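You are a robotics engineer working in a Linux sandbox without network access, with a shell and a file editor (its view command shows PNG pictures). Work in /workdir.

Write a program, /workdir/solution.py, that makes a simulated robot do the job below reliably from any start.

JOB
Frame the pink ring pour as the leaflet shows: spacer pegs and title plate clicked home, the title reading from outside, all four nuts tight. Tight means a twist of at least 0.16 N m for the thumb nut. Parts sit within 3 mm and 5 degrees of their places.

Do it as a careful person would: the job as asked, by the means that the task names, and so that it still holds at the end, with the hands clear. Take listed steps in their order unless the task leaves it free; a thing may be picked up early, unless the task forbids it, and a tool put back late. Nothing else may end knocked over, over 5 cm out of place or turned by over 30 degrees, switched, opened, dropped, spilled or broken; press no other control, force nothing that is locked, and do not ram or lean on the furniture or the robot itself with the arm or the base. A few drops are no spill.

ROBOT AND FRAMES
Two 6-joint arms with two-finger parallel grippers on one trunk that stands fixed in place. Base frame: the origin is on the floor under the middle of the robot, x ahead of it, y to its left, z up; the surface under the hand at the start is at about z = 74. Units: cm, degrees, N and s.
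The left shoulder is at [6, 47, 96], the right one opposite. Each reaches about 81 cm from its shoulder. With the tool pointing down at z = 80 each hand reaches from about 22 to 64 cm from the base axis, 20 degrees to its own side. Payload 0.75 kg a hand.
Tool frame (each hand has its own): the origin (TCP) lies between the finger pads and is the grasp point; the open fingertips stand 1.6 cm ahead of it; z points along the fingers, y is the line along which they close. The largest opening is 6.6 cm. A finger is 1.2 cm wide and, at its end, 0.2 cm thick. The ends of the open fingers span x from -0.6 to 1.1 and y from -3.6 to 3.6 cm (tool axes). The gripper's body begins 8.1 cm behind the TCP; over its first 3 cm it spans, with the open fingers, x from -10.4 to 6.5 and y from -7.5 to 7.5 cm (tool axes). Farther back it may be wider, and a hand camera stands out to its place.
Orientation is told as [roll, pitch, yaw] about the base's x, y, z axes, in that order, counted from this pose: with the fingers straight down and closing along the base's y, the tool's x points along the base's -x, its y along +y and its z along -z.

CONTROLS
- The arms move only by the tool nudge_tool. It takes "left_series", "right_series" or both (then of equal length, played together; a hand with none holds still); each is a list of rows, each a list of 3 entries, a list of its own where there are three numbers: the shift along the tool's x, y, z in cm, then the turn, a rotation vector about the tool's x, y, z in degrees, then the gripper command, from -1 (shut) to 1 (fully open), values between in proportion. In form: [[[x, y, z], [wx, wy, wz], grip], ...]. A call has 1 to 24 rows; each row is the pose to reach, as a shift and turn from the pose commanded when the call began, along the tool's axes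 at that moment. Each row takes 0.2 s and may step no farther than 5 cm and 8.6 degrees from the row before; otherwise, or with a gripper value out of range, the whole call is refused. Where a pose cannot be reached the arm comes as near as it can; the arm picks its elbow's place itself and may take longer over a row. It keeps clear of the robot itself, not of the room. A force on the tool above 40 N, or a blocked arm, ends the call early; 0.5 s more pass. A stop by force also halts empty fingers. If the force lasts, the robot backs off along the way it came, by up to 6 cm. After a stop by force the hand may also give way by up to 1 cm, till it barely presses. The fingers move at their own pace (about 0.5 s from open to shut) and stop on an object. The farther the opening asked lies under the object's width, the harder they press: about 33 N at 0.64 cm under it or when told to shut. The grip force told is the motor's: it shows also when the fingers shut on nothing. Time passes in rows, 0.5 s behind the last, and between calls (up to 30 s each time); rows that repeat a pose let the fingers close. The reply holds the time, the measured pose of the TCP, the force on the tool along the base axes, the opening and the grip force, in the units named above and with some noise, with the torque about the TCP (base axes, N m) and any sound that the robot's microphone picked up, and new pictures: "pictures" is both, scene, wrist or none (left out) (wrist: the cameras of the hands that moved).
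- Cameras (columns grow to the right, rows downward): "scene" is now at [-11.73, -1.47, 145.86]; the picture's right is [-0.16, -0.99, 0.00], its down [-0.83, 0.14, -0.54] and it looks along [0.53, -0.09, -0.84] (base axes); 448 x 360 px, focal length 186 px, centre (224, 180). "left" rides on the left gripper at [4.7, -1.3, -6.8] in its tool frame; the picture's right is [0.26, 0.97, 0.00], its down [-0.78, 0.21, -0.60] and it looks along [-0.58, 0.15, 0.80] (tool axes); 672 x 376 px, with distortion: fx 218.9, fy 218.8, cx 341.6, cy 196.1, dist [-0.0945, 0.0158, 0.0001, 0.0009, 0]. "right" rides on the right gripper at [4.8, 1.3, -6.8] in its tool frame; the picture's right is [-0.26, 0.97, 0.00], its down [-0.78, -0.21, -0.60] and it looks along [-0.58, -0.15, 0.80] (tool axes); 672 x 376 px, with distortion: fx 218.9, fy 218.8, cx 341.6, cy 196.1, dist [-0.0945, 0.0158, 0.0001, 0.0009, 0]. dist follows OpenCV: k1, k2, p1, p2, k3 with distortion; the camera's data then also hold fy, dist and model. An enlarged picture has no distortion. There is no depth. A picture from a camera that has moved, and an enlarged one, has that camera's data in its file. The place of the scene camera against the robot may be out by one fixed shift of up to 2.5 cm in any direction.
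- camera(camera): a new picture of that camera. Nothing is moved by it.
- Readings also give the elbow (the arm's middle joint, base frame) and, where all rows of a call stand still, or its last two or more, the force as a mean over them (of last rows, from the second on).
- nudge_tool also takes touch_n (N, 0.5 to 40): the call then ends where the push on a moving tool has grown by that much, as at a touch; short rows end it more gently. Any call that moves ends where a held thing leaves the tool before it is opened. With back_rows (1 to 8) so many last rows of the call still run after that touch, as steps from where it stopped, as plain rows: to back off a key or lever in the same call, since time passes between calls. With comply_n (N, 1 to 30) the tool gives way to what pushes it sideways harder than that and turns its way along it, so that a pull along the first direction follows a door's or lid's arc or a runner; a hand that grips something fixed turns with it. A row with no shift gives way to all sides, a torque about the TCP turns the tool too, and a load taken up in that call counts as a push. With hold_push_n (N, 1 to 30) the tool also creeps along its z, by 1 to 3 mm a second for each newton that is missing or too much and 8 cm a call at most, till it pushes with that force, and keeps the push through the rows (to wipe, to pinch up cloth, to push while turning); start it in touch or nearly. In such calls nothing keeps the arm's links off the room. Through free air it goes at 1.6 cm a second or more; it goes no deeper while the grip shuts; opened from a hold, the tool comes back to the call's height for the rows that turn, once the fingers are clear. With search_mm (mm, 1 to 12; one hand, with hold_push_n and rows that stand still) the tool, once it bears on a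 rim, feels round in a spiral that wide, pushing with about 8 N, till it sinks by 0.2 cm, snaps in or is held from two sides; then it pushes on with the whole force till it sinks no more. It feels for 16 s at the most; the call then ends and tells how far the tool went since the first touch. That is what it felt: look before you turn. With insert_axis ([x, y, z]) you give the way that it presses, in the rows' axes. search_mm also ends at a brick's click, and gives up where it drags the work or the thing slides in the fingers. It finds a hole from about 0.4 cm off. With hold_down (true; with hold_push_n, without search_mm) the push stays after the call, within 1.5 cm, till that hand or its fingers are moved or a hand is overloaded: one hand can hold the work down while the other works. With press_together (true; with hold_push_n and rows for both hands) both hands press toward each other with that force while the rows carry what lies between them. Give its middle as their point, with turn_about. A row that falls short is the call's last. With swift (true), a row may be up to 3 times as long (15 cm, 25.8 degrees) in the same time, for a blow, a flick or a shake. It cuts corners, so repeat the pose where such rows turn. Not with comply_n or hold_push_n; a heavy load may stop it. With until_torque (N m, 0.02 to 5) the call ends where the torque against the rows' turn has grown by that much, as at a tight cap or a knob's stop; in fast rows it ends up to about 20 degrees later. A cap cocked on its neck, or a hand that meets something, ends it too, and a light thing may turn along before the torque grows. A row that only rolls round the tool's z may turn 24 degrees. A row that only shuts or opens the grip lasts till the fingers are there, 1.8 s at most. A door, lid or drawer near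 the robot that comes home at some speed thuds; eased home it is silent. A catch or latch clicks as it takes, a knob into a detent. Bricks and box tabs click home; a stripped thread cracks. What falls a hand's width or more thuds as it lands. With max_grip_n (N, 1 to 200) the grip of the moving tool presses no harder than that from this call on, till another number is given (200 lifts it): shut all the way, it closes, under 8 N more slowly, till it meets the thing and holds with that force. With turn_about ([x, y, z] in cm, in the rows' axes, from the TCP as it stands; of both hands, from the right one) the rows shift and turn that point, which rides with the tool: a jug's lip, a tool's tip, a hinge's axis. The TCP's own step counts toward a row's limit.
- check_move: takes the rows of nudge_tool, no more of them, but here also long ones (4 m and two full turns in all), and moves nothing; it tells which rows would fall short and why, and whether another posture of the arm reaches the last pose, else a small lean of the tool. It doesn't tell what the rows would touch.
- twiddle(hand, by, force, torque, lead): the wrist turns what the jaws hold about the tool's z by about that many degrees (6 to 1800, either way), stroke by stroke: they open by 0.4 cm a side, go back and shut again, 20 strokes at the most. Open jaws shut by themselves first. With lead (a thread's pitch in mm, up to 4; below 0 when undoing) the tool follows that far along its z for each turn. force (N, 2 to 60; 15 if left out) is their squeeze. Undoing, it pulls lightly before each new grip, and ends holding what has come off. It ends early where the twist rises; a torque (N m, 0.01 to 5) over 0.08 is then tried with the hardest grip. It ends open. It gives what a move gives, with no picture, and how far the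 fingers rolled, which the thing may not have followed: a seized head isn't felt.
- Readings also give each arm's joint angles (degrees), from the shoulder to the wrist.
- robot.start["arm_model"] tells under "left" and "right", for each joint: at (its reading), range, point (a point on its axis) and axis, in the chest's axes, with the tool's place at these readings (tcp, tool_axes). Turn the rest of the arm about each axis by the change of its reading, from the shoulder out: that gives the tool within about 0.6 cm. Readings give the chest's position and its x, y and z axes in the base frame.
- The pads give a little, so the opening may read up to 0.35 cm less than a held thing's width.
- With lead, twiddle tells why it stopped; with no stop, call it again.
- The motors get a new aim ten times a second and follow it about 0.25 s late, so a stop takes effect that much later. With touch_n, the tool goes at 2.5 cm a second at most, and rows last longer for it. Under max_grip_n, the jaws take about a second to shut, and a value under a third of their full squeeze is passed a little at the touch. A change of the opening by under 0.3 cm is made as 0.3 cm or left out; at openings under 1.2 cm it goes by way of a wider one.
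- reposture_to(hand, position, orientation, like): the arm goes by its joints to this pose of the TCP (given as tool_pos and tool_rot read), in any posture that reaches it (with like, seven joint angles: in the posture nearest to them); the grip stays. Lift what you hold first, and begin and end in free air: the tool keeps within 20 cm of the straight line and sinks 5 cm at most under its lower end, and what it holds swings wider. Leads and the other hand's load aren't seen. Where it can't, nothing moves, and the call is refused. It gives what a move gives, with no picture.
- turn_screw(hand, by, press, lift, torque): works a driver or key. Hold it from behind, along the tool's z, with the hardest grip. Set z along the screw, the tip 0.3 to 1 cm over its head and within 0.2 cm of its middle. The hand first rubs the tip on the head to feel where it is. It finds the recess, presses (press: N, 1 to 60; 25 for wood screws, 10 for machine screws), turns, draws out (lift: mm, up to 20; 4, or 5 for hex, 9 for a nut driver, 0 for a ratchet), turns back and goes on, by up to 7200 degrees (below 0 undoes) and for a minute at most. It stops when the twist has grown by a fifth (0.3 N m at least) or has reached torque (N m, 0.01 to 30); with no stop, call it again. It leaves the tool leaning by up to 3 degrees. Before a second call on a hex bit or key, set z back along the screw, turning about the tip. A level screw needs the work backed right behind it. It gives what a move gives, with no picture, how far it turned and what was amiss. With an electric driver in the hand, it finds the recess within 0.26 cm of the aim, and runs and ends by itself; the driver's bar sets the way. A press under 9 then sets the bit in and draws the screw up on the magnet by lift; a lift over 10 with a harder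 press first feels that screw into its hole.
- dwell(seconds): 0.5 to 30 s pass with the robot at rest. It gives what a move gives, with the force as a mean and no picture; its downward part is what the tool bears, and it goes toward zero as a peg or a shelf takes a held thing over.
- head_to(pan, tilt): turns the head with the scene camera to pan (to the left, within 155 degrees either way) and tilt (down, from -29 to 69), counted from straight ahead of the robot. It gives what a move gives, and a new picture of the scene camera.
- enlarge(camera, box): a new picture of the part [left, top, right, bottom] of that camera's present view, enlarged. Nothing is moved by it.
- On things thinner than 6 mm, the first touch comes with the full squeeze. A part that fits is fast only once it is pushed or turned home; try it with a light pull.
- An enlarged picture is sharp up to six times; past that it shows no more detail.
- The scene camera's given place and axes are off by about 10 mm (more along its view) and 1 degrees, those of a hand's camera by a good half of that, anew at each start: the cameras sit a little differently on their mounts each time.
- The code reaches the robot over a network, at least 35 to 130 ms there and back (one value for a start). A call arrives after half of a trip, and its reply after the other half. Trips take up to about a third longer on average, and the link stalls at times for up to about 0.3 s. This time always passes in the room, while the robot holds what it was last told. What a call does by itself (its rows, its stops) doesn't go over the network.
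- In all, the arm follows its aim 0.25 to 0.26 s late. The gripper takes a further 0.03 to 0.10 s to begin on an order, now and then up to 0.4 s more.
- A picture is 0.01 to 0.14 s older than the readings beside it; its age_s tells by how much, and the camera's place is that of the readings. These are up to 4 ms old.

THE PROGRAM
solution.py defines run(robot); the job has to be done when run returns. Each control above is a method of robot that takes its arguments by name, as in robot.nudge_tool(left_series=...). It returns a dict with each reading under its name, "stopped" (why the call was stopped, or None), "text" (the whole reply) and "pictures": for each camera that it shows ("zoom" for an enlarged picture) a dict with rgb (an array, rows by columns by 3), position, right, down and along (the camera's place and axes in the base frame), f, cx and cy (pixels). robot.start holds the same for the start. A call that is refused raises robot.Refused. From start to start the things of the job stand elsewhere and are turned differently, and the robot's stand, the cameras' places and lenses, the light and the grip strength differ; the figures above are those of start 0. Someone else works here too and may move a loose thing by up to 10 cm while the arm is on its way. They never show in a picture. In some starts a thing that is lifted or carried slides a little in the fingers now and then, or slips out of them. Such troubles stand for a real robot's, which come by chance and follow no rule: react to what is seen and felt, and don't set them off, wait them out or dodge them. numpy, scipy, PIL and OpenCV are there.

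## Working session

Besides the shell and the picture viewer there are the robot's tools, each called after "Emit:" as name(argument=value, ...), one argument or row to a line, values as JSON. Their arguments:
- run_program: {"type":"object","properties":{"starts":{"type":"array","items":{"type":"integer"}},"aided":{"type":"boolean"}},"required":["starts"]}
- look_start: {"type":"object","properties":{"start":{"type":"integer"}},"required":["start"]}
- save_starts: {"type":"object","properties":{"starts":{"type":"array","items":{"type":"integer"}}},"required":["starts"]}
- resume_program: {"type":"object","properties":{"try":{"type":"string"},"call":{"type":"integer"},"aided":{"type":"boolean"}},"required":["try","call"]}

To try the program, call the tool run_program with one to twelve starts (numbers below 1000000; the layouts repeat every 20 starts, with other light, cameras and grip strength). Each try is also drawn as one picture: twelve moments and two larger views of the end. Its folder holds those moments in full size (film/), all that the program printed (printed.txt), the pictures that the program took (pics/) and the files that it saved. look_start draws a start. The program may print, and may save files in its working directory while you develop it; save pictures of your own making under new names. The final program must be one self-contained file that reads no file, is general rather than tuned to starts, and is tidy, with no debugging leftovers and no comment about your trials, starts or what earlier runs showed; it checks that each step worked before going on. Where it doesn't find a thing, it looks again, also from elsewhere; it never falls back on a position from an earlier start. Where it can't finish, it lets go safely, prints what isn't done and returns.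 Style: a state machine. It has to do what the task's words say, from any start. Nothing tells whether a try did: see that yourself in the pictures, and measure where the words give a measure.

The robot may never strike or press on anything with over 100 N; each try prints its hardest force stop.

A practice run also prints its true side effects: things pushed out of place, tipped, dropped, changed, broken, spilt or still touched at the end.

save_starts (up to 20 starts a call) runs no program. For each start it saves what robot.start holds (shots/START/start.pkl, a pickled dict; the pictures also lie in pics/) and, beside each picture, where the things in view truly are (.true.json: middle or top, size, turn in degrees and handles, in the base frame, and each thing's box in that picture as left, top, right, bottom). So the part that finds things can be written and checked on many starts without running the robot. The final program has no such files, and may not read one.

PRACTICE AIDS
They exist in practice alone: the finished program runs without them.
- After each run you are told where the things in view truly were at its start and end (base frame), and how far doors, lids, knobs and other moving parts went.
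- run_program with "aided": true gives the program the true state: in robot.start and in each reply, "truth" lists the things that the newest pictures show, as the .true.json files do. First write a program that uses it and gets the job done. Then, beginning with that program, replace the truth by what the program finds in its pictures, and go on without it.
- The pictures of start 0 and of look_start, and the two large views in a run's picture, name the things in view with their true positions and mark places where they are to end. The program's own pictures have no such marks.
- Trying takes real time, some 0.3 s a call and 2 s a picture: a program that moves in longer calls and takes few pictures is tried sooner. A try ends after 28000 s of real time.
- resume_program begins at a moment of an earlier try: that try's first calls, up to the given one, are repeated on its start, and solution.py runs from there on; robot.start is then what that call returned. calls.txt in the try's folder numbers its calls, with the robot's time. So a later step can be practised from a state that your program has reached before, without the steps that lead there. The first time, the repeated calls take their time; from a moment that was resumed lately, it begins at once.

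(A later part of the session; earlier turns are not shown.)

View /workdir/v/a.png

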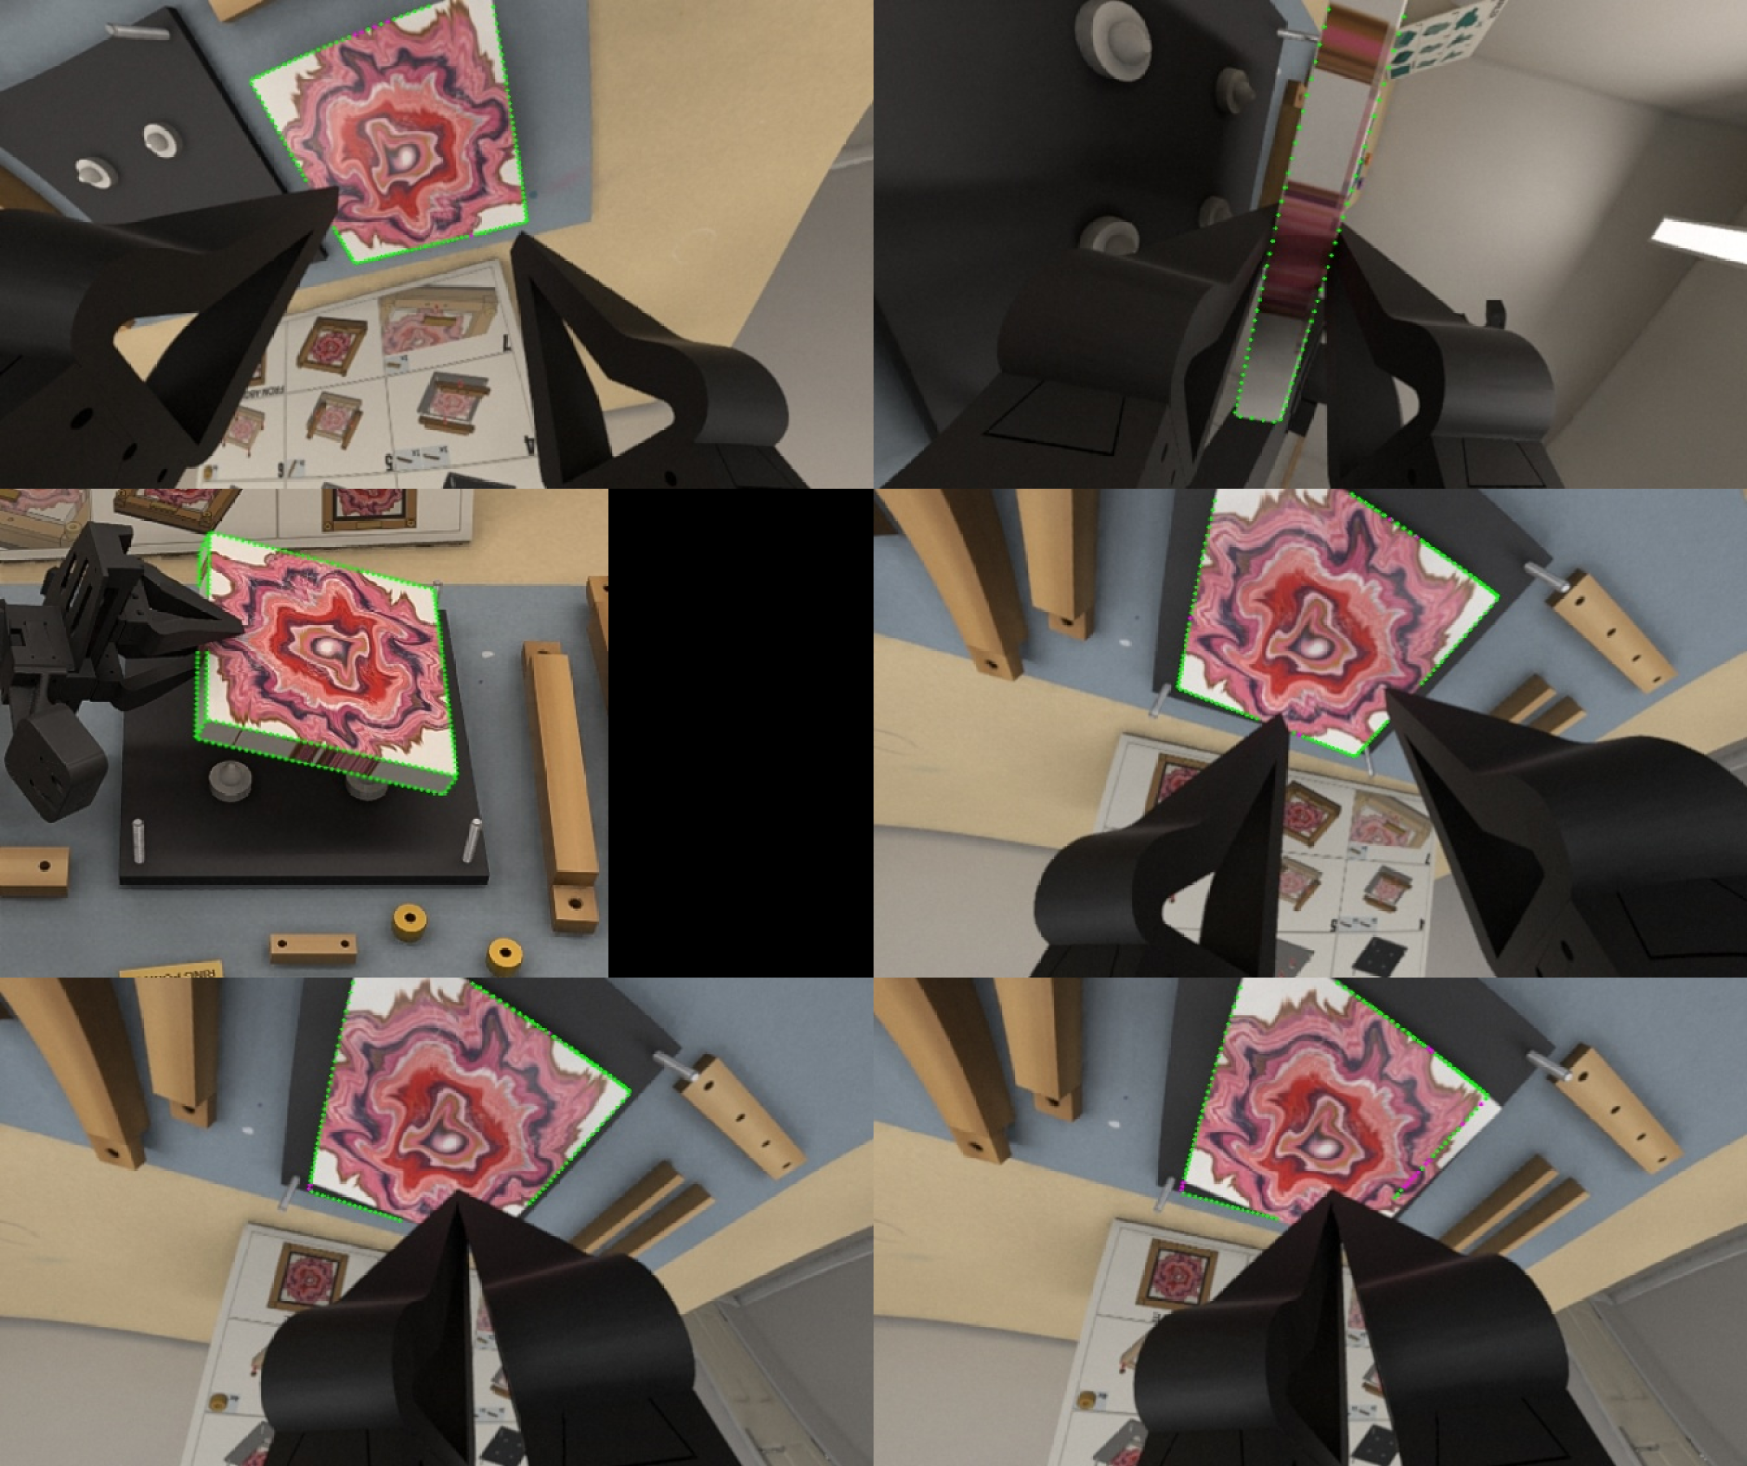

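```bash
cd /workdir; for f in runs/035_* runs/036_* runs/048_*; do echo "$(basename $f) $(awk '/take_painting/{p=1} p&&/bring.*h 0.00/{print $6; exit}' $f/out.txt) $(awk '/take_painting/{p=1} p&&/^  held/{print $4,$5,$6,$7,$8,$9,$10; exit}' $f/out.txt) $(grep 'measured.*picture' $f/out.txt | head -4| sed 's/.*picture//; s/fast.*//' | tr -d '\n')"; done | cut -c1-220
```

```text
035_start20 0.09 [ -0.99 -0.81 6.54 -90.54 -11.73 -11.86]  [-0.03 -0.01 -0.01  0.05  0.12] 
035_start21 0.12 [ 0.26 -0.81 6.38 -90.72 0.59 0.51]  [ 0.04  0.02  0.   -0.28  0.76] 
035_start22 0.04 [ 0.12 -0.86 6.5 -91.14 -0.48 0.43]  [-0.01 -0.01 -0.04  0.51  0.46] 
035_start24 0.09 [ -1.23 -0.8 6.53 -90.62 -12.56 -11.17]  [-0.01  0.01  0.05  0.52  0.47] 
035_start25 0.06 [ 0.36 -0.86 6.33 -90.87 1.02 1.26]  [-0.01  0.05 -0.04  0.03  0.18] 
035_start26 0.07 [ -0.23 -0.76 6.27 -90.87 -7.09 -7.28]  [-0.05  0.05  0.06 -0.11  0.92] 
035_start29 0.12 [ -0.2 -0.92 6.13 -90.44 -3.5 -4.49]  [ 0.03 -0.01 -0.05  0.49  0.3 ] 
035_start30 0.08 [ -0.17 -0.91 6.3 -90.51 -3.05 -3.75]  [-0.02  0.02  0.04  0.6   0.61] 
035_start34 0.14 [ -0.05 -0.97 6.57 -89.6 0.23 0.39]  [-0.01 -0.02  0.03  0.71  0.68] 
035_start35 0.08 [ -0.06 -0.84 6.3 -90.52 -0.53 -0.27]  [-0.04 -0.    0.03  0.52  0.14] 
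035_start37 0.07 [ 0.04 -0.84 6.3 -90.7 -3.48 -3.24]  [-0.08 -0.01  0.02  0.48  0.48] 
035_start38   
036_start23 0.04 [ -0.5 -0.75 6.76 -90.72 -5.16 -3.63]  [-0.07  0.    0.04  0.46  0.67] 
036_start27 0.05 [ -0.38 -0.84 6.66 -91.11 -3.62 -4.33]  [-0.07  0.04 -0.05  0.13  0.48] 
036_start28 0.11 [ 0.07 -0.83 6.48 -90.74 0.24 -0.28]  [ 0.01 -0.01  0.03  0.55  0.83] 
036_start31 0.12 [ 0.06 -0.9 6.41 -90.64 -0.3 -0.06]  [-0.    0.01 -0.01 -0.31  0.72] 
036_start32 0.14 [ 0.17 -0.94 6.12 -90.7 -0.27 -0.19]  [-0.05  0.03 -0.01 -0.15  0.46] 
036_start33 0.11 [ -0.33 -0.79 6.17 -90.85 -7.79 -7.61]  [ 0.04  0.06 -0.04  0.22  0.31] 
036_start36 0.16 [ 0.21 -0.85 6.25 -90.36 -0.05 -0.22]  [-0.04 -0.    0.07  0.66  0.32] 
036_start39 0.20 [ 0.11 -0.79 6.77 -90.94 -0.19 0.13]  [-0.   -0.    0.07 -0.36  0.63] 
036_start42 0.06 [ -0.1 -0.88 6.38 -90.94 -1.64 -1.17]  [-0.03  0.08  0.2  -0.14  2.25] 
036_start45 0.31 [ 0.22 -0.84 6.42 -91. 0.36 0.47]  [-0.05  0.05 -0.   -0.21  0.48] 
036_start55 0.07 [ 0.27 -0.83 6.65 -90.76 -0.27 0.8  [-0.02 -0.04  0.08  0.26  0.98] 
036_start58 0.11 [ 0.13 -0.9 6.6 -90.98 0.03 -0.82]  [0.04 0.02 0.04 0.05 0.86] 
048_start40 0.20 [ -1.07 -0.84 6.32 -90.52 -11.86 -11.38]  [ 0.05  0.07 -0.02 -0.08  0.28] 
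048_start41 0.02 [ -0.01 -0.77 6.69 -91. -0.54 0.25]  [-0.03  0.01  0.05  0.79  0.32] 
048_start44 0.05 [ -1.04 -0.84 6.2 -90.42 -12.1 -11.84]  [-0.06  0.03  0.02 -0.05  0.55] 
048_start46 0.42 [ -1.23 -0.75 6.73 -90.39 -12.98 -12.02]  [ 0.08 -0.84  0.55 -0.1   6.28]  [ 0.2  -0.55  0.58 -0.75  6.68]  [ 0.17 -0.49  0.88 -0.37  2.4 ]  [ 0.19 -0.52  0.59 -0.35  6.44] 
048_start48 0.15 [ 0.02 -0.84 6.35 -91.2 0.08 0.25]  [-0.03  0.01  0.07  0.65  0.38] 
048_start49 0.10 [ 0.36 -0.84 6.56 -90.98 -0.05 1.16]  [-0.01  0.04 -0.02 -0.08  0.4 ] 
048_start50 0.22 [ -0.79 -0.91 6.46 -90.76 -8.73 -7.71]  [ 0.01  0.05 -0.04  0.04  0.27] 
048_start53 0.07 [ -0.39 -0.82 6.22 -90.57 -8.21 -7.44]  [-0.05  0.06 -0.02 -0.03  0.26] 
048_start54 0.03 [ 0.04 -0.82 6.54 -91.49 -0.29 0.29]  [-0.02 -0.    0.02  0.9   0.06] 
048_start57 0.02 [ -0.13 -0.87 6.39 -90.65 -3.78 -3.  [-0.04 -0.    0.1   0.82  0.43] 
048_start65 -0.04 [ 0.06 -0.92 6.44 -90.26 -0.43 -0.24]  [-0.   -0.    0.06  0.06  1.01] 
048_start78   
```

```bash
cd /workdir; wc -l src/*.py; cat mk.sh; cat x1.py; cat src/c_arm.py
```

```text
   121 src/a_geometry.py
   301 src/b_vision.py
   336 src/c_arm.py
   161 src/d_shapes.py
   192 src/dev.py
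   111 src/e_survey.py
   164 src/f_finding.py
   167 src/g_bench.py
   303 src/h_hands.py
   123 src/i_turning.py
   295 src/j_fitting.py
   272 src/k_job.py
  2546 total
#!/bin/bash
# mk.sh [experiment.py] : build solution.py (dev) and lib.py
cd /workdir
cat src/[a-z]_*.py src/dev.py > lib.py
if [ -n "$1" ]; then (echo "import sys; sys.path.insert(0,'/workdir')"; echo "from lib import *"; cat $1; echo "def run(robot): harness(robot, main)") > solution.py; fi
python3 -c "import lib"
def main(r): go(r, stop=lambda job, name: job.setbacks > 12 or r.t > 2900)
# ---------------------------------------------------------------------------- arms

LIMITS = np.array([[-170, 170], [-100, 67], [21, 174], [-170, 170], [-100, 122], [-170, 170]])
FRICTION = np.array([0.21, 0.72, 0.33, 0.08, 0.08, 0.18])
STIFFNESS = np.array([350.0, 370, 350, 90, 100, 90])  # N cm for each degree
UPPER_ARM, FOREARM, HAND = np.array([6.0, 0, 30]), 30.0, 20.0
MOUNTS = {"left": twist([4.755, -1.262, -6.769, -31.163, -23.97, 72.403]),
          "right": twist([4.755, 1.244, -6.756, -25.679, -33.346, 100.768])}
WIDEST = 6.6
TIP = np.array([0.25, 0.0, 1.6])
FINGER = np.array([(x, y, z) for z, xs, ys in ((1.65, (-0.3, 0.85), (0, 0.2)), (-4.0, (-2.5, 2.5), (0.5, 2.5)),
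                                                (-5.5, (-2.9, 2.9), (0.65, 2.8)), (-7.3, (-2.1, 2.1), (0.7, 2.8)))
                   for x in xs for y in ys])
SLIDE = Box((-2.1, -7.6, -10.2), (2.1, 7.6, -7.3))
HOUSING = Box((-10.5, -3.5, -24), (7, 3.5, -6.5))
MOTOR = np.array([(-10.4, 0, -10.3), (-10.4, 0, -16.3)])  # the second point: with the hand drawn back


def hand_solids(width):
    return [Hull((FINGER + [0, width / 2, 0]) * [1, side, 1]) for side in (-1, 1)] + [SLIDE]


def hand_points(width):
    """Points on the hand's surface: its fingers, their slide, the camera and the motor."""
    points = []
    for z in (1.6, 1.1, 0.5, -0.2, -1, -1.8, -2.6, -3.3, -4):
        share = (1.65 - z) / 5.65
        for x in np.linspace(-0.3 - 2.2 * share, 0.85 + 1.65 * share, 3 + int(4 * share)):
            points += [(x, side * (width / 2 + y), z) for side in (-1, 1) for y in (0.5 * share, 0.2 + 2.3 * share)]
    for xs, ys, z in (((-2.1, 0, 2.1), np.linspace(-7.6, 7.6, 13), -7.3), ((4, 5.2, 6.5), np.linspace(-3, 3, 6), -6.5),
                      ((-10.4, -8, -6), (-2, 0, 2), -10.3)):
        points += [(x, y, z) for x in xs for y in ys]
    return np.array(points)


def holding(point, spin=0.0, tilt=0.0):
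    """The tool pose that has its fingertips round a point, leaning about the line along which they close."""
    R = rot_z(spin) @ rot_y(-tilt) @ TOOL_DOWN
    return pose(R, point - R @ TIP)


class Arm:
    """One arm, moved in true poses: its joints' zero errors, sag and friction are made up for."""

    def __init__(self, robot, name):
        self.robot, self.name, self.side = robot, name, 1 if name == "right" else -1
        self.shoulder = np.array([6.0, -47.0 * self.side, 96.0])
        self.offsets, self.mount = np.zeros(6), MOUNTS[name]
        self.play, self.trim, self.brace = np.zeros((3, 6))
        self.grip, self.aim, self.synced, self.heard = 1.0, None, False, []
        self._read(robot.start)
        self.goal = self.tool()

    # kinematics

    def _chain(self, q):
        swing = rot_z(self.side * q[0])
        elbow = self.shoulder + swing @ rot_y(q[1]) @ UPPER_ARM
        forearm = swing @ rot_y(q[1] + q[2])
        roll = forearm @ rot_z(self.side * q[3])
        return elbow, elbow + FOREARM * forearm[:, 2], forearm, roll, roll @ rot_y(q[4]) @ rot_z(self.side * q[5])

    def forward(self, q):
        _, wrist, _, _, R = self._chain(q)
        return pose(R, wrist + HAND * R[:, 2])

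    def backward(self, T, flipped=False):
        """The joints for a tool pose. Beyond its reach the arm points at the pose, stretched out."""
        wrist = T[:3, 3] - HAND * T[:3, 2] - self.shoulder
        upper, crook = np.linalg.norm(UPPER_ARM), np.arctan2(UPPER_ARM[0], UPPER_ARM[2])
        bend = np.arccos(np.clip((wrist @ wrist - upper ** 2 - FOREARM ** 2) / (2 * upper * FOREARM), -1, 1))
        lift = (np.arctan2(np.hypot(wrist[0], wrist[1]), wrist[2]) - crook
                - np.arctan2(FOREARM * np.sin(bend), upper + FOREARM * np.cos(bend)))
        lift, elbow = np.degrees([lift, bend + crook])
        M, f = (rot_z(heading(wrist)) @ rot_y(lift + elbow)).T @ T[:3, :3], -1 if flipped else 1
        return np.array([self.side * heading(wrist), lift, elbow, self.side * heading(f * M[:2, 2]),
                         f * tilt_of(M), self.side * heading([-f * M[2, 0], f * M[2, 1]])])

    def joints_for(self, T):
        return self.backward(T) - self.offsets

    def slack(self, T):
        """How many degrees the joint nearest its limit has left at a true pose; below 0 it is out of reach."""
        true = self.backward(T)
        q = true - self.offsets
        x, _, z = apply(T, MOTOR).min(0)
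        off_body = 8 * min(T[0, 3] - 10 * T[0, 2] - 24, max(x - 21, z - 87.5))
        return min((q - LIMITS[:, 0]).min(), (LIMITS[:, 1] - q).min(), true[2] - LIMITS[2, 0], q[4] - 12, off_body)

    def strain(self, T):
        """How awkward it is for this arm to come to a pose from a little way back."""
        slack = self.slack(T)
        if slack < 4:
            return np.inf
        q = self.joints_for(T @ shift(z=-6))
        if (q < LIMITS[:, 0]).any() or (q > LIMITS[:, 1]).any():
            return np.inf
        return max(25 - slack, 0) / 10 + (self.backward(T)[5] / 120) ** 2

    def stretch(self, T):
        """A cost for working far from the shoulder."""
        return max(np.hypot(*(T[:3, 3] - HAND * T[:3, 2] - self.shoulder)[:2]) - 52, 0) / 4

    def _sag(self, q):
        elbow, wrist, forearm, roll, R = self._chain(q)

        def load(arm, axis):
            return np.cross(arm, -UP) @ axis / 30

        pitch, hand, camera = forearm[:, 1], 10 * R[:, 2], 5 * R[:, 0]
        return np.array([0, 0.54 + load(0.9 * (elbow - self.shoulder), pitch),
                         0.2 + load(0.45 * (wrist - elbow) + 0.5 * hand, pitch),
                         load(1.4 * hand - 0.3 * camera, self.side * forearm[:, 2]),
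                         load(0.4 * hand - 0.5 * camera, roll[:, 1]) - 0.06, load(0.5 * camera, self.side * R[:, 2])])

    # readings

    def _read(self, reply):
        name = self.name
        R = Rotation.from_euler("xyz", reply[name + "_tool_rot"], degrees=True).as_matrix() @ TOOL_DOWN
        self.joints = self.backward(pose(R, reply[name + "_tool_pos"]))
        self.width, self.force = reply[name + "_width"], np.array(reply[name + "_contact_force"])
        self.stopped, self.text = reply.get("stopped"), reply.get("text", "")
        self.heard += re.findall(r"heard: (.*)", self.text)

    def call(self, control, **arguments):
        reply = getattr(self.robot, control)(**arguments)
        self._read(reply)
        return reply

    def tool(self):
        return self.forward(self.joints + self.offsets)

    def place_camera(self, picture):
        """Give a picture of this hand its true camera pose, and the fingers that stand in its view."""
        picture.joints = self.backward(picture.told @ inverse(MOUNTS[self.name]))
        picture.tool = self.forward(picture.joints + self.offsets)
        picture.camera = picture.tool @ self.mount
        picture.blockers = [(hand_solids(picture.width), picture.tool)]
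        return picture

    def _picture(self, data):
        picture = Picture(data)
        picture.width = self.width
        return self.place_camera(picture)

    def look(self):
        return self._picture(self.robot.camera(camera=self.name)["pictures"][self.name])

    def look_closer(self, wide, point, size):
        """An enlarged picture that shows about `size` cm around a point of the present view `wide`."""
        rows, columns = wide.rgb.shape[:2]
        half = np.clip(size / 2 * wide.focal[0] / np.linalg.norm(point - wide.camera[:3, 3]), 32, rows / 2)
        half = np.array([half * 1.3, half])
        centre = np.clip(wide.pixels(point), half, [columns, rows] - half)
        box = [int(v) for v in np.r_[centre - half, centre + half]]
        return self._picture(self.robot.enlarge(camera=self.name, box=box)["pictures"]["zoom"])

    # motion

    def _command(self, q):
        return self.forward(q - self._sag(q) + FRICTION * self.play + self.trim + self.brace)

    def resync(self):
        """In free air: give the motors an aim whose value is known, at the place where the arm is."""
        self.trim[:], self.brace[:], self.goal = 0, 0, self.tool()
        self.aim = self._command(self.joints)
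        angles = Rotation.from_matrix(self.aim[:3, :3] @ TOOL_DOWN).as_euler("xyz", degrees=True)
        self.call("reposture_to", hand=self.name, position=self.aim[:3, 3].tolist(), orientation=angles.tolist(),
                  like=np.insert(self.joints, 2, 0).tolist())
        self.synced = True

    def lose_aim(self):
        """After a stop the robot aims at about the pose that it reads."""
        self.trim[:], self.play[:], self.brace[:] = 0, 0, 0
        self.goal, self.aim, self.synced = self.tool(), self.forward(self.joints), False

    def _check(self):
        if self.stopped or "out of reach" in self.text:
            self.lose_aim()
            raise Setback(f"the {self.name} arm was stopped: {self.stopped or 'out of reach'}")

    def send(self, aims):
        """Play a list of commanded poses."""
        steps = []
        for aim in aims:
            last = steps[-1] if steps else self.aim
            change = twist_of(inverse(last) @ aim)
            n = int(max(np.linalg.norm(change[:3]) / 4.8, np.linalg.norm(change[3:]) / 8.3)) + 1
            steps += [between(last, aim, (i + 1) / n) for i in range(n)]
        for first in range(0, len(steps), 24):
            batch = steps[first:first + 24]
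            changes = [twist_of(inverse(self.aim) @ aim) for aim in batch]
            rows = [[change[:3].tolist(), change[3:].tolist(), self.grip] for change in changes]
            self.call("nudge_tool", **{self.name + "_series": rows})
            self.aim = batch[-1]
            self._check()

    def follow(self, path, rest=0, wobbles=None):
        """Go through a list of true poses, one for each row, and stay at the last for `rest` more rows."""
        aims, before = [], self.joints_for(self.goal)
        for i, T in enumerate(path):
            q = self.joints_for(T)
            self.play = np.clip(self.play + (q - before) / 0.15, -1, 1)
            aims.append(self._command(q + wobbles[i] if wobbles else q))
            before = q
        self.goal = path[-1]
        self.send(aims + aims[-1:] * rest)

    def line(self, goal, step=2.5, swing=6.0):
        change = twist_of(inverse(self.goal) @ goal)
        n = int(max(np.linalg.norm(change[:3]) / step, np.linalg.norm(change[3:]) / swing)) + 1
        return [between(self.goal, goal, (i + 1) / n) for i in range(n)]

    def move(self, goal, step=2.5, rest=0):
        """Go straight to a true pose."""
        self.follow(self.line(goal, step), rest)

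    def _slopes(self, point):
        """How a point of the tool moves, in cm for each degree of each joint."""
        q = self.joints + self.offsets
        here = apply(self.forward(q), point)
        return np.stack([apply(self.forward(q + 0.1 * axis), point) - here for axis in np.eye(6)], 1) / 0.1

    def _steer(self, point, miss, spin):
        """Trim the aim against a miss of a point of the tool. It uses the wrist, which barely sticks."""
        slopes, change = self._slopes(point), np.zeros(6)
        error = self.joints_for(self.goal)[0] - self.joints[0]
        change[0] = error * (abs(error) > 0.25)
        change[3:5] = np.linalg.lstsq(slopes[:, 3:5], miss - slopes @ change, rcond=0.2)[0]
        spin -= turn_of(self.forward(self.joints + self.offsets + change) @ inverse(self.tool()))[2]
        change[5] = self.side * spin / min(self.goal[2, 2], -0.5)
        self.play = np.where(abs(change) > 0.08, np.sign(change), self.play)
        self.trim = np.clip(self.trim + 0.8 * change, -2.5, 2.5)

    def line_up(self, goal, point=TIP, axis=UP, tolerance=0.06, spin_tolerance=1.5):
        """Come down an axis to a pose in small steps, steering a point of the tool. Tells how far above it ended.

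        The arm never goes back up, so the friction in its big joints keeps its direction.
        """
        lift = (apply(self.goal, point) - apply(goal, point)) @ axis
        for _ in range(10):
            miss = apply(goal, point) - apply(self.tool(), point)
            above, spin = -miss @ axis, turn_of(goal @ inverse(self.tool()))[2]
            miss += above * axis
            on_line = np.linalg.norm(miss) < tolerance and abs(spin) < spin_tolerance
            if (on_line and above < 0.12) or lift < -0.8:
                break
            if above > 0.12:
                lift -= min(above, max(0.3, above / 2))
            if not on_line:
                self._steer(point, miss, spin)
            self.follow([shift(*lift * axis) @ goal], rest=2)
        return (apply(self.tool(), point) - apply(goal, point)) @ axis

    def relax(self):
        """Aim the big joints at where they are, so that they do not creep on."""
        self.trim += self.joints_for(self.goal) - self.joints
        self.trim[:3], self.play[:3], self.goal = 0, 0, self.tool()
        self.follow([self.goal])

    def shift_by_wrist(self, point, miss):
        self._steer(point, miss, 0)
        self.follow([self.goal], rest=1)

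    def rub(self, radius, sink):
        """Sink slowly while the wrist rubs the fingertips to and fro, along the lines of a seven-pointed star."""
        slopes = np.linalg.pinv(self._slopes(TIP)[:2, 3:5], 0.2)
        star = [np.zeros(2)] + [rot_z(154 * k)[:2, 0] * radius for k in range(7)] + [np.zeros(2)]
        offsets = [a + share * (b - a) for a, b in zip(star, star[1:]) for share in (0.4, 0.8, 1)]
        wobbles = [np.r_[0, 0, 0, slopes @ offset, 2 * radius * np.sin(np.pi * (i + 1) / 4)]
                   for i, offset in enumerate(offsets)]
        self.follow([shift(z=-sink * (i + 1) / 24) @ self.goal for i in range(24)], wobbles=wobbles)

    def wrist_roll(self):
        return self.side * self.joints[5]

    def roll_to(self, angle, pace=23.0, **options):
        """Turn the hand about its own axis, toward an angle of the last joint. Tells whether the torque ended that."""
        angle = np.clip(angle - self.wrist_roll(), -24 * pace, 24 * pace)
        angles = np.linspace(0, angle, int(np.ceil(abs(angle) / pace - 1e-6)) + 1).tolist()[1:] or [0.0]
        rows = [[[0, 0, 0], [0, 0, a], self.grip] for a in angles]
        self.call("nudge_tool", **{self.name + "_series": rows}, **options)
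        self.aim, self.goal = (T @ flat(0, 0, 0, angles[-1]) for T in (self.aim, self.goal))
        if "torque" in (self.stopped or ""):
            self.lose_aim()
            return True
        self._check()
        return False

    def push(self, force, point=TIP, rest=2):
        """Wind the joints up so that a point of the tool pushes with a force (base axes) without tilting the hand."""
        before, after = self.brace, np.degrees(self._slopes(point)).T @ force / STIFFNESS
        aims, rows = [], int(abs(after - before).max() / 0.5) + 1
        for share in np.linspace(0, 1, rows + 1)[1:]:
            self.brace = before + share * (after - before)
            aims.append(self._command(self.joints_for(self.goal)))
        self.send(aims + aims[-1:] * rest)

    def travel(self, goal, height, rest=0, step=3.5):
        """Rise to `height`, swing round the shoulder to above the goal, and come down to it."""
        start = self.goal
        top = max(height, min(start[2, 3], goal[2, 3]))
        a, b = (shift(z=max(top - T[2, 3], 0)) @ T for T in (start, goal))
        qa, qb = self.backward(a), self.backward(b)
        n = int(max(np.linalg.norm(a[:3, 3] - b[:3, 3]) / step, abs(qa - qb).max() / (2.1 * step))) + 2
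        path = self.line(a, 0.8 * step)
        for share in np.linspace(0, 1, n + 1)[1:]:
            T = self.forward(qa + share * (qb - qa))
            T[2, 3] = max(T[2, 3], a[2, 3] + share * (b[2, 3] - a[2, 3]))
            path.append(T)
        n = int(np.linalg.norm(b[:3, 3] - goal[:3, 3]) / (0.7 * step)) + 1
        path += [between(b, goal, (i + 1) / n) for i in range(n)]
        self.trim[:] = 0
        self.follow(path, rest)

    def set_opening(self, width):
        """The fingers go to this opening during the next move."""
        self.grip = float(np.clip(2 * width / WIDEST - 1, -1, 1))

    def open_to(self, width):
        self.set_opening(width)
        self.send([self.aim] * 2)

    def withdraw(self, way=5.5):
        """Draw the fingers straight back, into free air."""
        self.move(self.goal @ shift(z=-way), 1.2, rest=3)
        if not self.synced:
            self.resync()

    def park(self):
        goal = pose(rot_z(10 * self.side) @ TOOL_DOWN, self.shoulder + [20, 0, 6])
        if distance(self.goal, goal) > 1:
            self.travel(goal, 88, step=4.5)
```

```bash
cd /workdir; cat src/a_geometry.py src/b_vision.py
```

```text
"""Frame the pink ring pour as the leaflet shows.

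Lengths are in cm and angles in degrees. Poses are 4 x 4 matrices in the base frame.
"""
import re
from contextlib import contextmanager

import cv2
import numpy as np
from scipy.optimize import least_squares
from scipy.spatial import ConvexHull
from scipy.spatial.transform import Rotation


class Setback(Exception):
    """A step did not work out. The state machine lets go, looks again and retries."""


# ---------------------------------------------------------------------------- geometry

UP = np.array([0.0, 0.0, 1.0])
TOOL_DOWN = np.diag([-1.0, 1.0, -1.0])


def pose(R=None, p=(0, 0, 0)):
    T = np.eye(4)
    T[:3, 3] = p
    if R is not None:
        T[:3, :3] = R
    return T


def shift(x=0.0, y=0.0, z=0.0):
    return pose(None, (x, y, z))


def inverse(T):
    return pose(T[:3, :3].T, -T[:3, :3].T @ T[:3, 3])


def apply(T, points):
    return np.asarray(points, float) @ T[:3, :3].T + T[:3, 3]


def unit(v):
    return v / np.maximum(np.linalg.norm(v, axis=-1, keepdims=True), 1e-9)


def turn(vector):
    return Rotation.from_rotvec(np.array(vector, float), degrees=True).as_matrix()


def turn_of(T):
    return Rotation.from_matrix(T[:3, :3]).as_rotvec(degrees=True)


def twist(x):
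    """The pose made of a shift x[:3] and a rotation vector x[3:]."""
    return pose(turn(x[3:]), x[:3])


def twist_of(T):
    return np.r_[T[:3, 3], turn_of(T)]


def rot_y(angle):
    c, s = np.cos(np.radians(angle)), np.sin(np.radians(angle))
    return np.array([[c, 0, s], [0, 1, 0], [-s, 0, c]])


def rot_z(angle):
    c, s = np.cos(np.radians(angle)), np.sin(np.radians(angle))
    return np.array([[c, -s, 0], [s, c, 0], [0, 0, 1]])


def heading(v):
    return np.degrees(np.arctan2(v[1], v[0]))


def yaw_of(T):
    return heading(T[:3, 0])


def tilt_of(T):
    return np.degrees(np.arccos(np.clip(T[2, 2], -1, 1)))


def wrap(angle, period=360):
    return (angle + period / 2) % period - period / 2


def flat(x, y, z, yaw=0.0):
    return pose(rot_z(yaw), (x, y, z))


def levelled(T, z):
    return flat(T[0, 3], T[1, 3], z, yaw_of(T))


def lean(azimuth, angle):
    """The rotation that swings a downward direction by `angle` toward `azimuth`."""
    return turn(rot_z(azimuth) @ [0, -angle, 0])


def distance(A, B):
    """How far apart two poses are, seen from above."""
    return float(np.hypot(*(A[:2, 3] - B[:2, 3])))


def angle_between(A, B):
    return np.degrees(np.arccos(np.clip(((A[:3, :3] * B[:3, :3]).sum() - 1) / 2, -1, 1)))


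def near(A, B, length, angle):
    return distance(A, B) < length and angle_between(A, B) < angle


def between(A, B, share):
    return pose(A[:3, :3] @ turn(share * turn_of(inverse(A) @ B)), A[:3, 3] + share * (B[:3, 3] - A[:3, 3]))


# ---------------------------------------------------------------------------- pictures and outline fitting

DARK, LIGHT, WARM, BLUISH = (-0.6, -0.6, -0.6), (0.6, 0.6, 0.6), (0.7, 0, -0.7), (0, 0, 1)


class Picture:
    """A picture with its lens model, the camera's pose, and the solids that hide part of the view."""

    def __init__(self, data):
        self.rgb = data["rgb"]
        self.smooth = cv2.GaussianBlur(self.rgb.astype(np.float32), (0, 0), 0.7)
        self.focal = np.array([data["f"], data.get("fy", data["f"])])
        self.centre = np.array([data["cx"], data["cy"]]) - 0.5
        self.lens = data.get("dist", np.zeros(5))
        U, _, V = np.linalg.svd(np.stack([data["right"], data["down"], data["along"]], 1))
        self.told = pose(U @ V, data["position"])
        self.camera = self.told
        self.blockers = []

    def _distort(self, x):
        k1, k2, p1, p2 = self.lens[:4]
        a, b = x[..., :1], x[..., 1:]
        r2 = np.minimum(a * a + b * b, 4.5)
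        skew = np.concatenate([2 * p1 * a * b + p2 * (r2 + 2 * a * a), p1 * (r2 + 2 * b * b) + 2 * p2 * a * b], -1)
        return (x * (1 + k1 * r2 + k2 * r2 * r2) + skew) * self.focal + self.centre

    def pixels(self, points):
        local = apply(inverse(self.camera), points)
        return self._distort(local[..., :2] / np.maximum(local[..., 2:], 0.1))

    def rays(self, pixels):
        pixels = np.asarray(pixels, float)
        x = (pixels - self.centre) / self.focal
        for _ in range(12):
            x = x + (pixels - self._distort(x)) / self.focal
        return unit(np.concatenate([x, np.ones_like(x[..., :1])], -1)) @ self.camera[:3, :3].T

    def on_level(self, pixels, z):
        """Where the rays through these pixels meet the height z."""
        rays, eye = self.rays(pixels), self.camera[:3, 3]
        return eye + rays * (z - eye[2]) / rays[..., 2:]

    def shows(self, points, margin=3):
        local, pixels = apply(inverse(self.camera), points), self.pixels(points)
        ahead = (local[..., 2] > 1) & (np.hypot(local[..., 0], local[..., 1]) < 2.1 * local[..., 2])
        size = np.array(self.rgb.shape[1::-1])
        return ahead & ((pixels > margin) & (pixels < size - 1 - margin)).all(-1)

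    def unblocked(self, points, others=(), margin=0.08):
        free = self.shows(points)
        for solids, T in list(self.blockers) + list(others):
            local, eye = apply(inverse(T), points), apply(inverse(T), self.camera[:3, 3])
            for solid in solids:
                free &= ~solid.hides(local, eye, margin)
        return free

    def sample(self, pixels, image=None):
        grid = pixels.astype(np.float32).reshape(-1, pixels.shape[-2], 2)
        image = self.smooth if image is None else image
        values = cv2.remap(image, grid[..., 0], grid[..., 1], cv2.INTER_LINEAR, borderMode=cv2.BORDER_REPLICATE)
        return values.reshape(*pixels.shape[:-1], -1)

    def colours(self, points):
        return self.sample(self.pixels(points))


def outside(excess):
    """The signed distance to a solid, from how far a point lies beyond each pair of its faces."""
    return np.linalg.norm(np.maximum(excess, 0), axis=-1) + np.minimum(excess.max(-1), 0)


def least_gap(points, solids, limit=3.0):
    """For each set of points (last but one axis), its distance to the nearest of some posed shapes."""
    least = np.full(points.shape[:-2], limit)
    cloud = points.reshape(-1, 3)
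    middle = (cloud.min(0) + cloud.max(0)) / 2
    radius = np.linalg.norm(cloud - middle, axis=1).max()
    for shape, T in solids:
        close = [solid for solid in shape if solid.gap(apply(inverse(T), middle)) < radius + limit]
        local = apply(inverse(T), points) if close else None
        for solid in close:
            least = np.minimum(least, solid.gap(local).min(-1))
    return least


class Box:
    """A block. `edges` gives rows of point, direction and whether the point is on the silhouette."""

    def __init__(self, low, high, tone=None, step=0.5, creases=True):
        self.low, self.high = np.array(low, float), np.array(high, float)
        self.middle, self.tone, self.step, self.creases = (self.low + self.high) / 2, tone, step, creases

    def edges(self, eye):
        rows = [np.zeros((0, 7))]
        faces = [((lo, e < lo), (hi, e > hi)) for lo, hi, e in zip(self.low, self.high, eye)]
        for a in range(3):
            b, c = (a + 1) % 3, (a + 2) % 3
            length = self.high[a] - self.low[a]
            n = max(2, int(length / self.step + 0.3))
            for at_b, seen_b in faces[b]:
                for at_c, seen_c in faces[c]:
                    if seen_b != seen_c or (seen_b and self.creases):
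                        row = np.zeros((n, 7))
                        row[:, a] = self.low[a] + (np.arange(n) + 0.5) / n * length
                        row[:, [b, c, 3 + a, 6]] = at_b, at_c, 1, seen_b != seen_c
                        rows.append(row)
        return np.concatenate(rows)

    def hides(self, points, eye, margin=-0.02):
        way = eye - points
        way = np.where(abs(way) < 1e-9, 1e-9, way)
        a, b = (self.low - margin - points) / way, (self.high + margin - points) / way
        return np.maximum(np.minimum(a, b).max(1), 0) < np.minimum(np.maximum(a, b).min(1), 1)

    def gap(self, points):
        return outside(abs(points - self.middle) - (self.high - self.low) / 2)

    def placed(self, T):
        """This block, shifted and turned by quarter turns."""
        corners = apply(T, [self.low, self.high])
        return Box(corners.min(0), corners.max(0), self.tone, self.step, self.creases)


class Cone:
    """An upright cylinder or blunt cone; with equal heights, a circle drawn on a face."""

    def __init__(self, xy, heights, radii, tone=None, count=24, rims=(True, True), step=0.25):
        self.foot = np.array([*xy, 0.0])
        self.heights, self.radii = np.broadcast_to(heights, 2), np.broadcast_to(radii, 2)
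        self.middle, self.tone, self.rims, self.step = self.foot + UP * self.heights.mean(), tone, rims, step
        self.length = self.heights[1] - self.heights[0]
        self.slope = (self.radii[1] - self.radii[0]) / self.length if self.length else 0.0
        angles = (np.arange(count) + 0.5) * 2 * np.pi / count
        self.spokes = np.stack([np.cos(angles), np.sin(angles), 0 * angles], 1)

    def edges(self, eye):
        eye, solid = eye - self.foot, self.length > 0
        radius_at_eye = self.radii[0] + self.slope * (eye[2] - self.heights[0])
        front = (self.spokes @ eye > radius_at_eye) & solid
        caps = (eye[2] < self.heights[0], eye[2] > self.heights[1])
        rows = [np.zeros((0, 7))]
        for end in (0, 1)[0 if solid else 1:]:
            if self.rims[end]:
                rim = self.foot + self.spokes * self.radii[end] + UP * self.heights[end]
                rows.append(np.column_stack([rim, np.cross(UP, self.spokes), front != caps[end]])[front | caps[end]])
        away = np.hypot(eye[0], eye[1])
        if solid and self.step and away > abs(radius_at_eye):
            n = max(2, int(self.length / self.step + 0.3))
            for sign in (-1, 1):
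                angle = np.arctan2(eye[1], eye[0]) + sign * np.arccos(radius_at_eye / away)
                a, b = self.foot + np.outer(self.radii, [np.cos(angle), np.sin(angle), 0]) + np.outer(self.heights, UP)
                line = a + (np.arange(n)[:, None] + 0.5) / n * (b - a)
                rows.append(np.column_stack([line, np.tile(unit(b - a), (n, 1)), np.ones(n)]))
        return np.concatenate(rows)

    def hides(self, points, eye, margin=-0.025):
        hit = np.zeros(len(points), bool)
        if self.length <= 0:
            return hit
        way, points = eye - points, points - self.foot
        rise = np.where(abs(way[:, 2]) < 1e-9, 1e-9, way[:, 2])
        a, b = (self.heights[0] - margin - points[:, 2]) / rise, (self.heights[1] + margin - points[:, 2]) / rise
        first, last = np.maximum(np.minimum(a, b), 0), np.minimum(np.maximum(a, b), 1)
        radius, growth = self.radii[0] + margin + self.slope * (points[:, 2] - self.heights[0]), self.slope * rise
        square = (way[:, :2] ** 2).sum(1) - growth ** 2
        nearest = (radius * growth - (points[:, :2] * way[:, :2]).sum(1)) / np.where(abs(square) < 1e-9, 1e-9, square)
        for t in (first, last, np.clip(nearest, first, last)):
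            hit |= np.linalg.norm(points[:, :2] + t[:, None] * way[:, :2], axis=1) < radius + growth * t
        return hit & (first < last)

    def gap(self, points):
        x, y, z = np.moveaxis(points - self.middle, -1, 0)
        radius = self.radii.mean() + self.slope * np.clip(z, -self.length / 2, self.length / 2)
        return outside(np.stack([np.hypot(x, y) - radius, abs(z) - self.length / 2], -1))

    def placed(self, T):
        return Cone(apply(T, self.foot)[:2], self.heights + T[2, 3], self.radii, self.tone, len(self.spokes),
                    self.rims, self.step)


class Hull:
    """A convex solid that only hides other things."""

    def __init__(self, corners):
        self.planes = np.unique(ConvexHull(corners).equations.round(6), axis=0)

    def hides(self, points, eye, margin=0.0):
        outside = points @ self.planes[:, :3].T + self.planes[:, 3] - margin
        rate = (eye - points) @ self.planes[:, :3].T
        rate = np.where(abs(rate) < 1e-9, 1e-9, rate)
        t = -outside / rate
        return np.maximum(np.where(rate < 0, t, -9).max(1), 0) < np.minimum(np.where(rate > 0, t, 9).min(1), 1)


class Outline:
    """The visible edge points of a shape in one picture, with their inward normals in pixels."""

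    def __init__(self, picture, shape, T, others=()):
        eye = apply(inverse(T), picture.camera[:3, 3])
        rows = [solid.edges(eye) for solid in shape]
        owner = np.concatenate([np.full(len(r), i) for i, r in enumerate(rows)])
        rows = np.concatenate(rows)
        self.kept = picture.unblocked(apply(T, rows[:, :3]), others)
        for i, solid in enumerate(shape):
            self.kept &= ~solid.hides(rows[:, :3], eye) | (owner == i)
        rows, self.owner = rows[self.kept], owner[self.kept]
        self.picture, self.points = picture, rows[:, :3]
        self.pixels = picture.pixels(apply(T, self.points))
        self.along = unit(picture.pixels(apply(T, self.points + 0.01 * rows[:, 3:6])) - self.pixels)
        normals = self.along[:, ::-1] * [-1, 1]
        middles = np.array([solid.middle for solid in shape])[self.owner]
        inward = picture.pixels(apply(T, self.points + 0.01 * unit(middles - self.points))) - self.pixels
        self.normals = normals * np.where((normals * inward).sum(1) < 0, -1, 1)[:, None]
        lit_from_above = T[2, 2] > 0.5
        self.tones = np.array([solid.tone or (0, 0, 0) for solid in shape])[self.owner] * rows[:, 6:] * lit_from_above

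    def strength(self, steps):
        """How strong colour steps are, with little credit for those that go against a solid's tone."""
        return np.linalg.norm(steps, axis=-1) * np.where((steps * self.tones[:, None]).sum(-1) < 0, 0.1, 1)

    def seek(self, reach):
        """Find, within `reach` pixels of each point, the edge that it belongs to."""
        offsets = np.arange(-reach - 2, reach + 2.1, 0.5)
        line = self.pixels[:, None] + offsets[None, :, None] * self.normals[:, None]
        values = sum(self.picture.sample(line + k * self.along[:, None]) for k in (-0.7, 0, 0.7)) / 3
        offsets, step = offsets[2:-2], self.strength(values[:, 3:-1] - values[:, 1:-3])
        inner = step[:, 1:-1]
        peaks = (inner >= step[:, :-2]) & (inner > step[:, 2:])
        score = peaks * np.sqrt(np.minimum(inner, 30)) * np.exp(-0.5 * (offsets[1:-1] / (0.7 * reach)) ** 2)
        best, each = score.argmax(1) + 1, np.arange(len(score))
        a, b, c = step[each, best - 1], step[each, best], step[each, best + 1]
        found = offsets[best] + np.clip(0.25 * (a - c) / np.minimum(a - 2 * b + c, -1e-6), -0.3, 0.3)
        self.found = self.pixels + found[:, None] * self.normals
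        self.weights = np.where(score.max(1) > 0, np.clip((b - 2) / 5, 0, 1), 0)

    def misses(self, T):
        return ((self.picture.pixels(apply(T, self.points)) - self.found) * self.normals).sum(1)


class Fit:
    """The pose of a shape that best matches the edges in some pictures.

    `freedom` tells how far the pose may stray from the guess: three shifts and three turns in its own axes.
    `quality` is the share of the visible outline that lies on an edge.
    """

    def __init__(self, pictures, shape, guess, freedom, reaches=(8, 5, 3, 2, 2), others=()):
        stiffness, x = np.diag(1 / np.array(freedom, float) ** 2), np.zeros(6)
        self.pose, self.quality, self.count, self.outlines = guess, 0.0, 0, []
        for reach in reaches:
            outlines = [Outline(picture, shape, guess @ twist(x), others) for picture in pictures]
            outlines = [outline for outline in outlines if len(outline.points)]
            if sum(len(outline.points) for outline in outlines) < 8:
                return
            for outline in outlines:
                outline.seek(reach)
            trust = np.concatenate([outline.weights for outline in outlines])

            def misses(change):
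                T = guess @ twist(change)
                return np.concatenate([outline.misses(T) for outline in outlines])

            miss = misses(x)
            slopes = np.stack([(misses(x + 1e-3 * axis) - miss) / 1e-3 for axis in np.eye(6)], 1)
            for _ in range(5):
                weights = trust / (1 + (miss / (0.3 * reach)) ** 2) ** 2
                normal = slopes.T @ (slopes * weights[:, None]) + stiffness
                step = -np.linalg.solve(normal, slopes.T @ (weights * miss) + stiffness @ x)
                x, miss = x + step, miss + slopes @ step
        self.pose, self.outlines, self.spread = guess @ twist(x), outlines, np.linalg.inv(normal)
        self.matched = (abs(miss) < 1.2) & (trust > 0.3)
        self.owner = np.concatenate([outline.owner for outline in outlines])
        self.quality, self.count = self.matched.mean(), len(miss)


def best_fit(fits):
    return max(fits, key=lambda fit: fit.quality, default=None)


def slide_to_edges(picture, shape, guess, reach, others=(), keep_level=True):
    """Shift a guess by up to `reach` pixels to where its outline covers the strongest edges."""
    outline = Outline(picture, shape, guess, others)
    if len(outline.points) < 8:
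        return guess
    stride = max(2.0, reach / 32)
    image = cv2.GaussianBlur(picture.smooth, (0, 0), 0.75 * stride)
    steps = np.arange(-reach, reach + 1, stride)
    offsets = np.stack(np.meshgrid(steps, steps), -1).reshape(-1, 2)
    places = outline.pixels[:, None] + offsets[None]
    slopes = sum(picture.sample(places, cv2.Sobel(image, -1, 1 - k, k) / 8) * outline.normals[:, None, k:k + 1]
                 for k in (0, 1))
    offset = offsets[np.minimum(outline.strength(slopes), 6).mean(0).argmax()]
    middle = apply(guess, outline.points.mean(0))
    goal = picture.pixels(middle) + offset
    if keep_level:
        return shift(*(picture.on_level(goal, middle[2]) - middle)) @ guess
    eye = picture.camera[:3, 3]
    swing = turn(np.degrees(np.cross(unit(middle - eye), picture.rays(goal))))
    return pose(swing, eye - swing @ eye) @ guess
```

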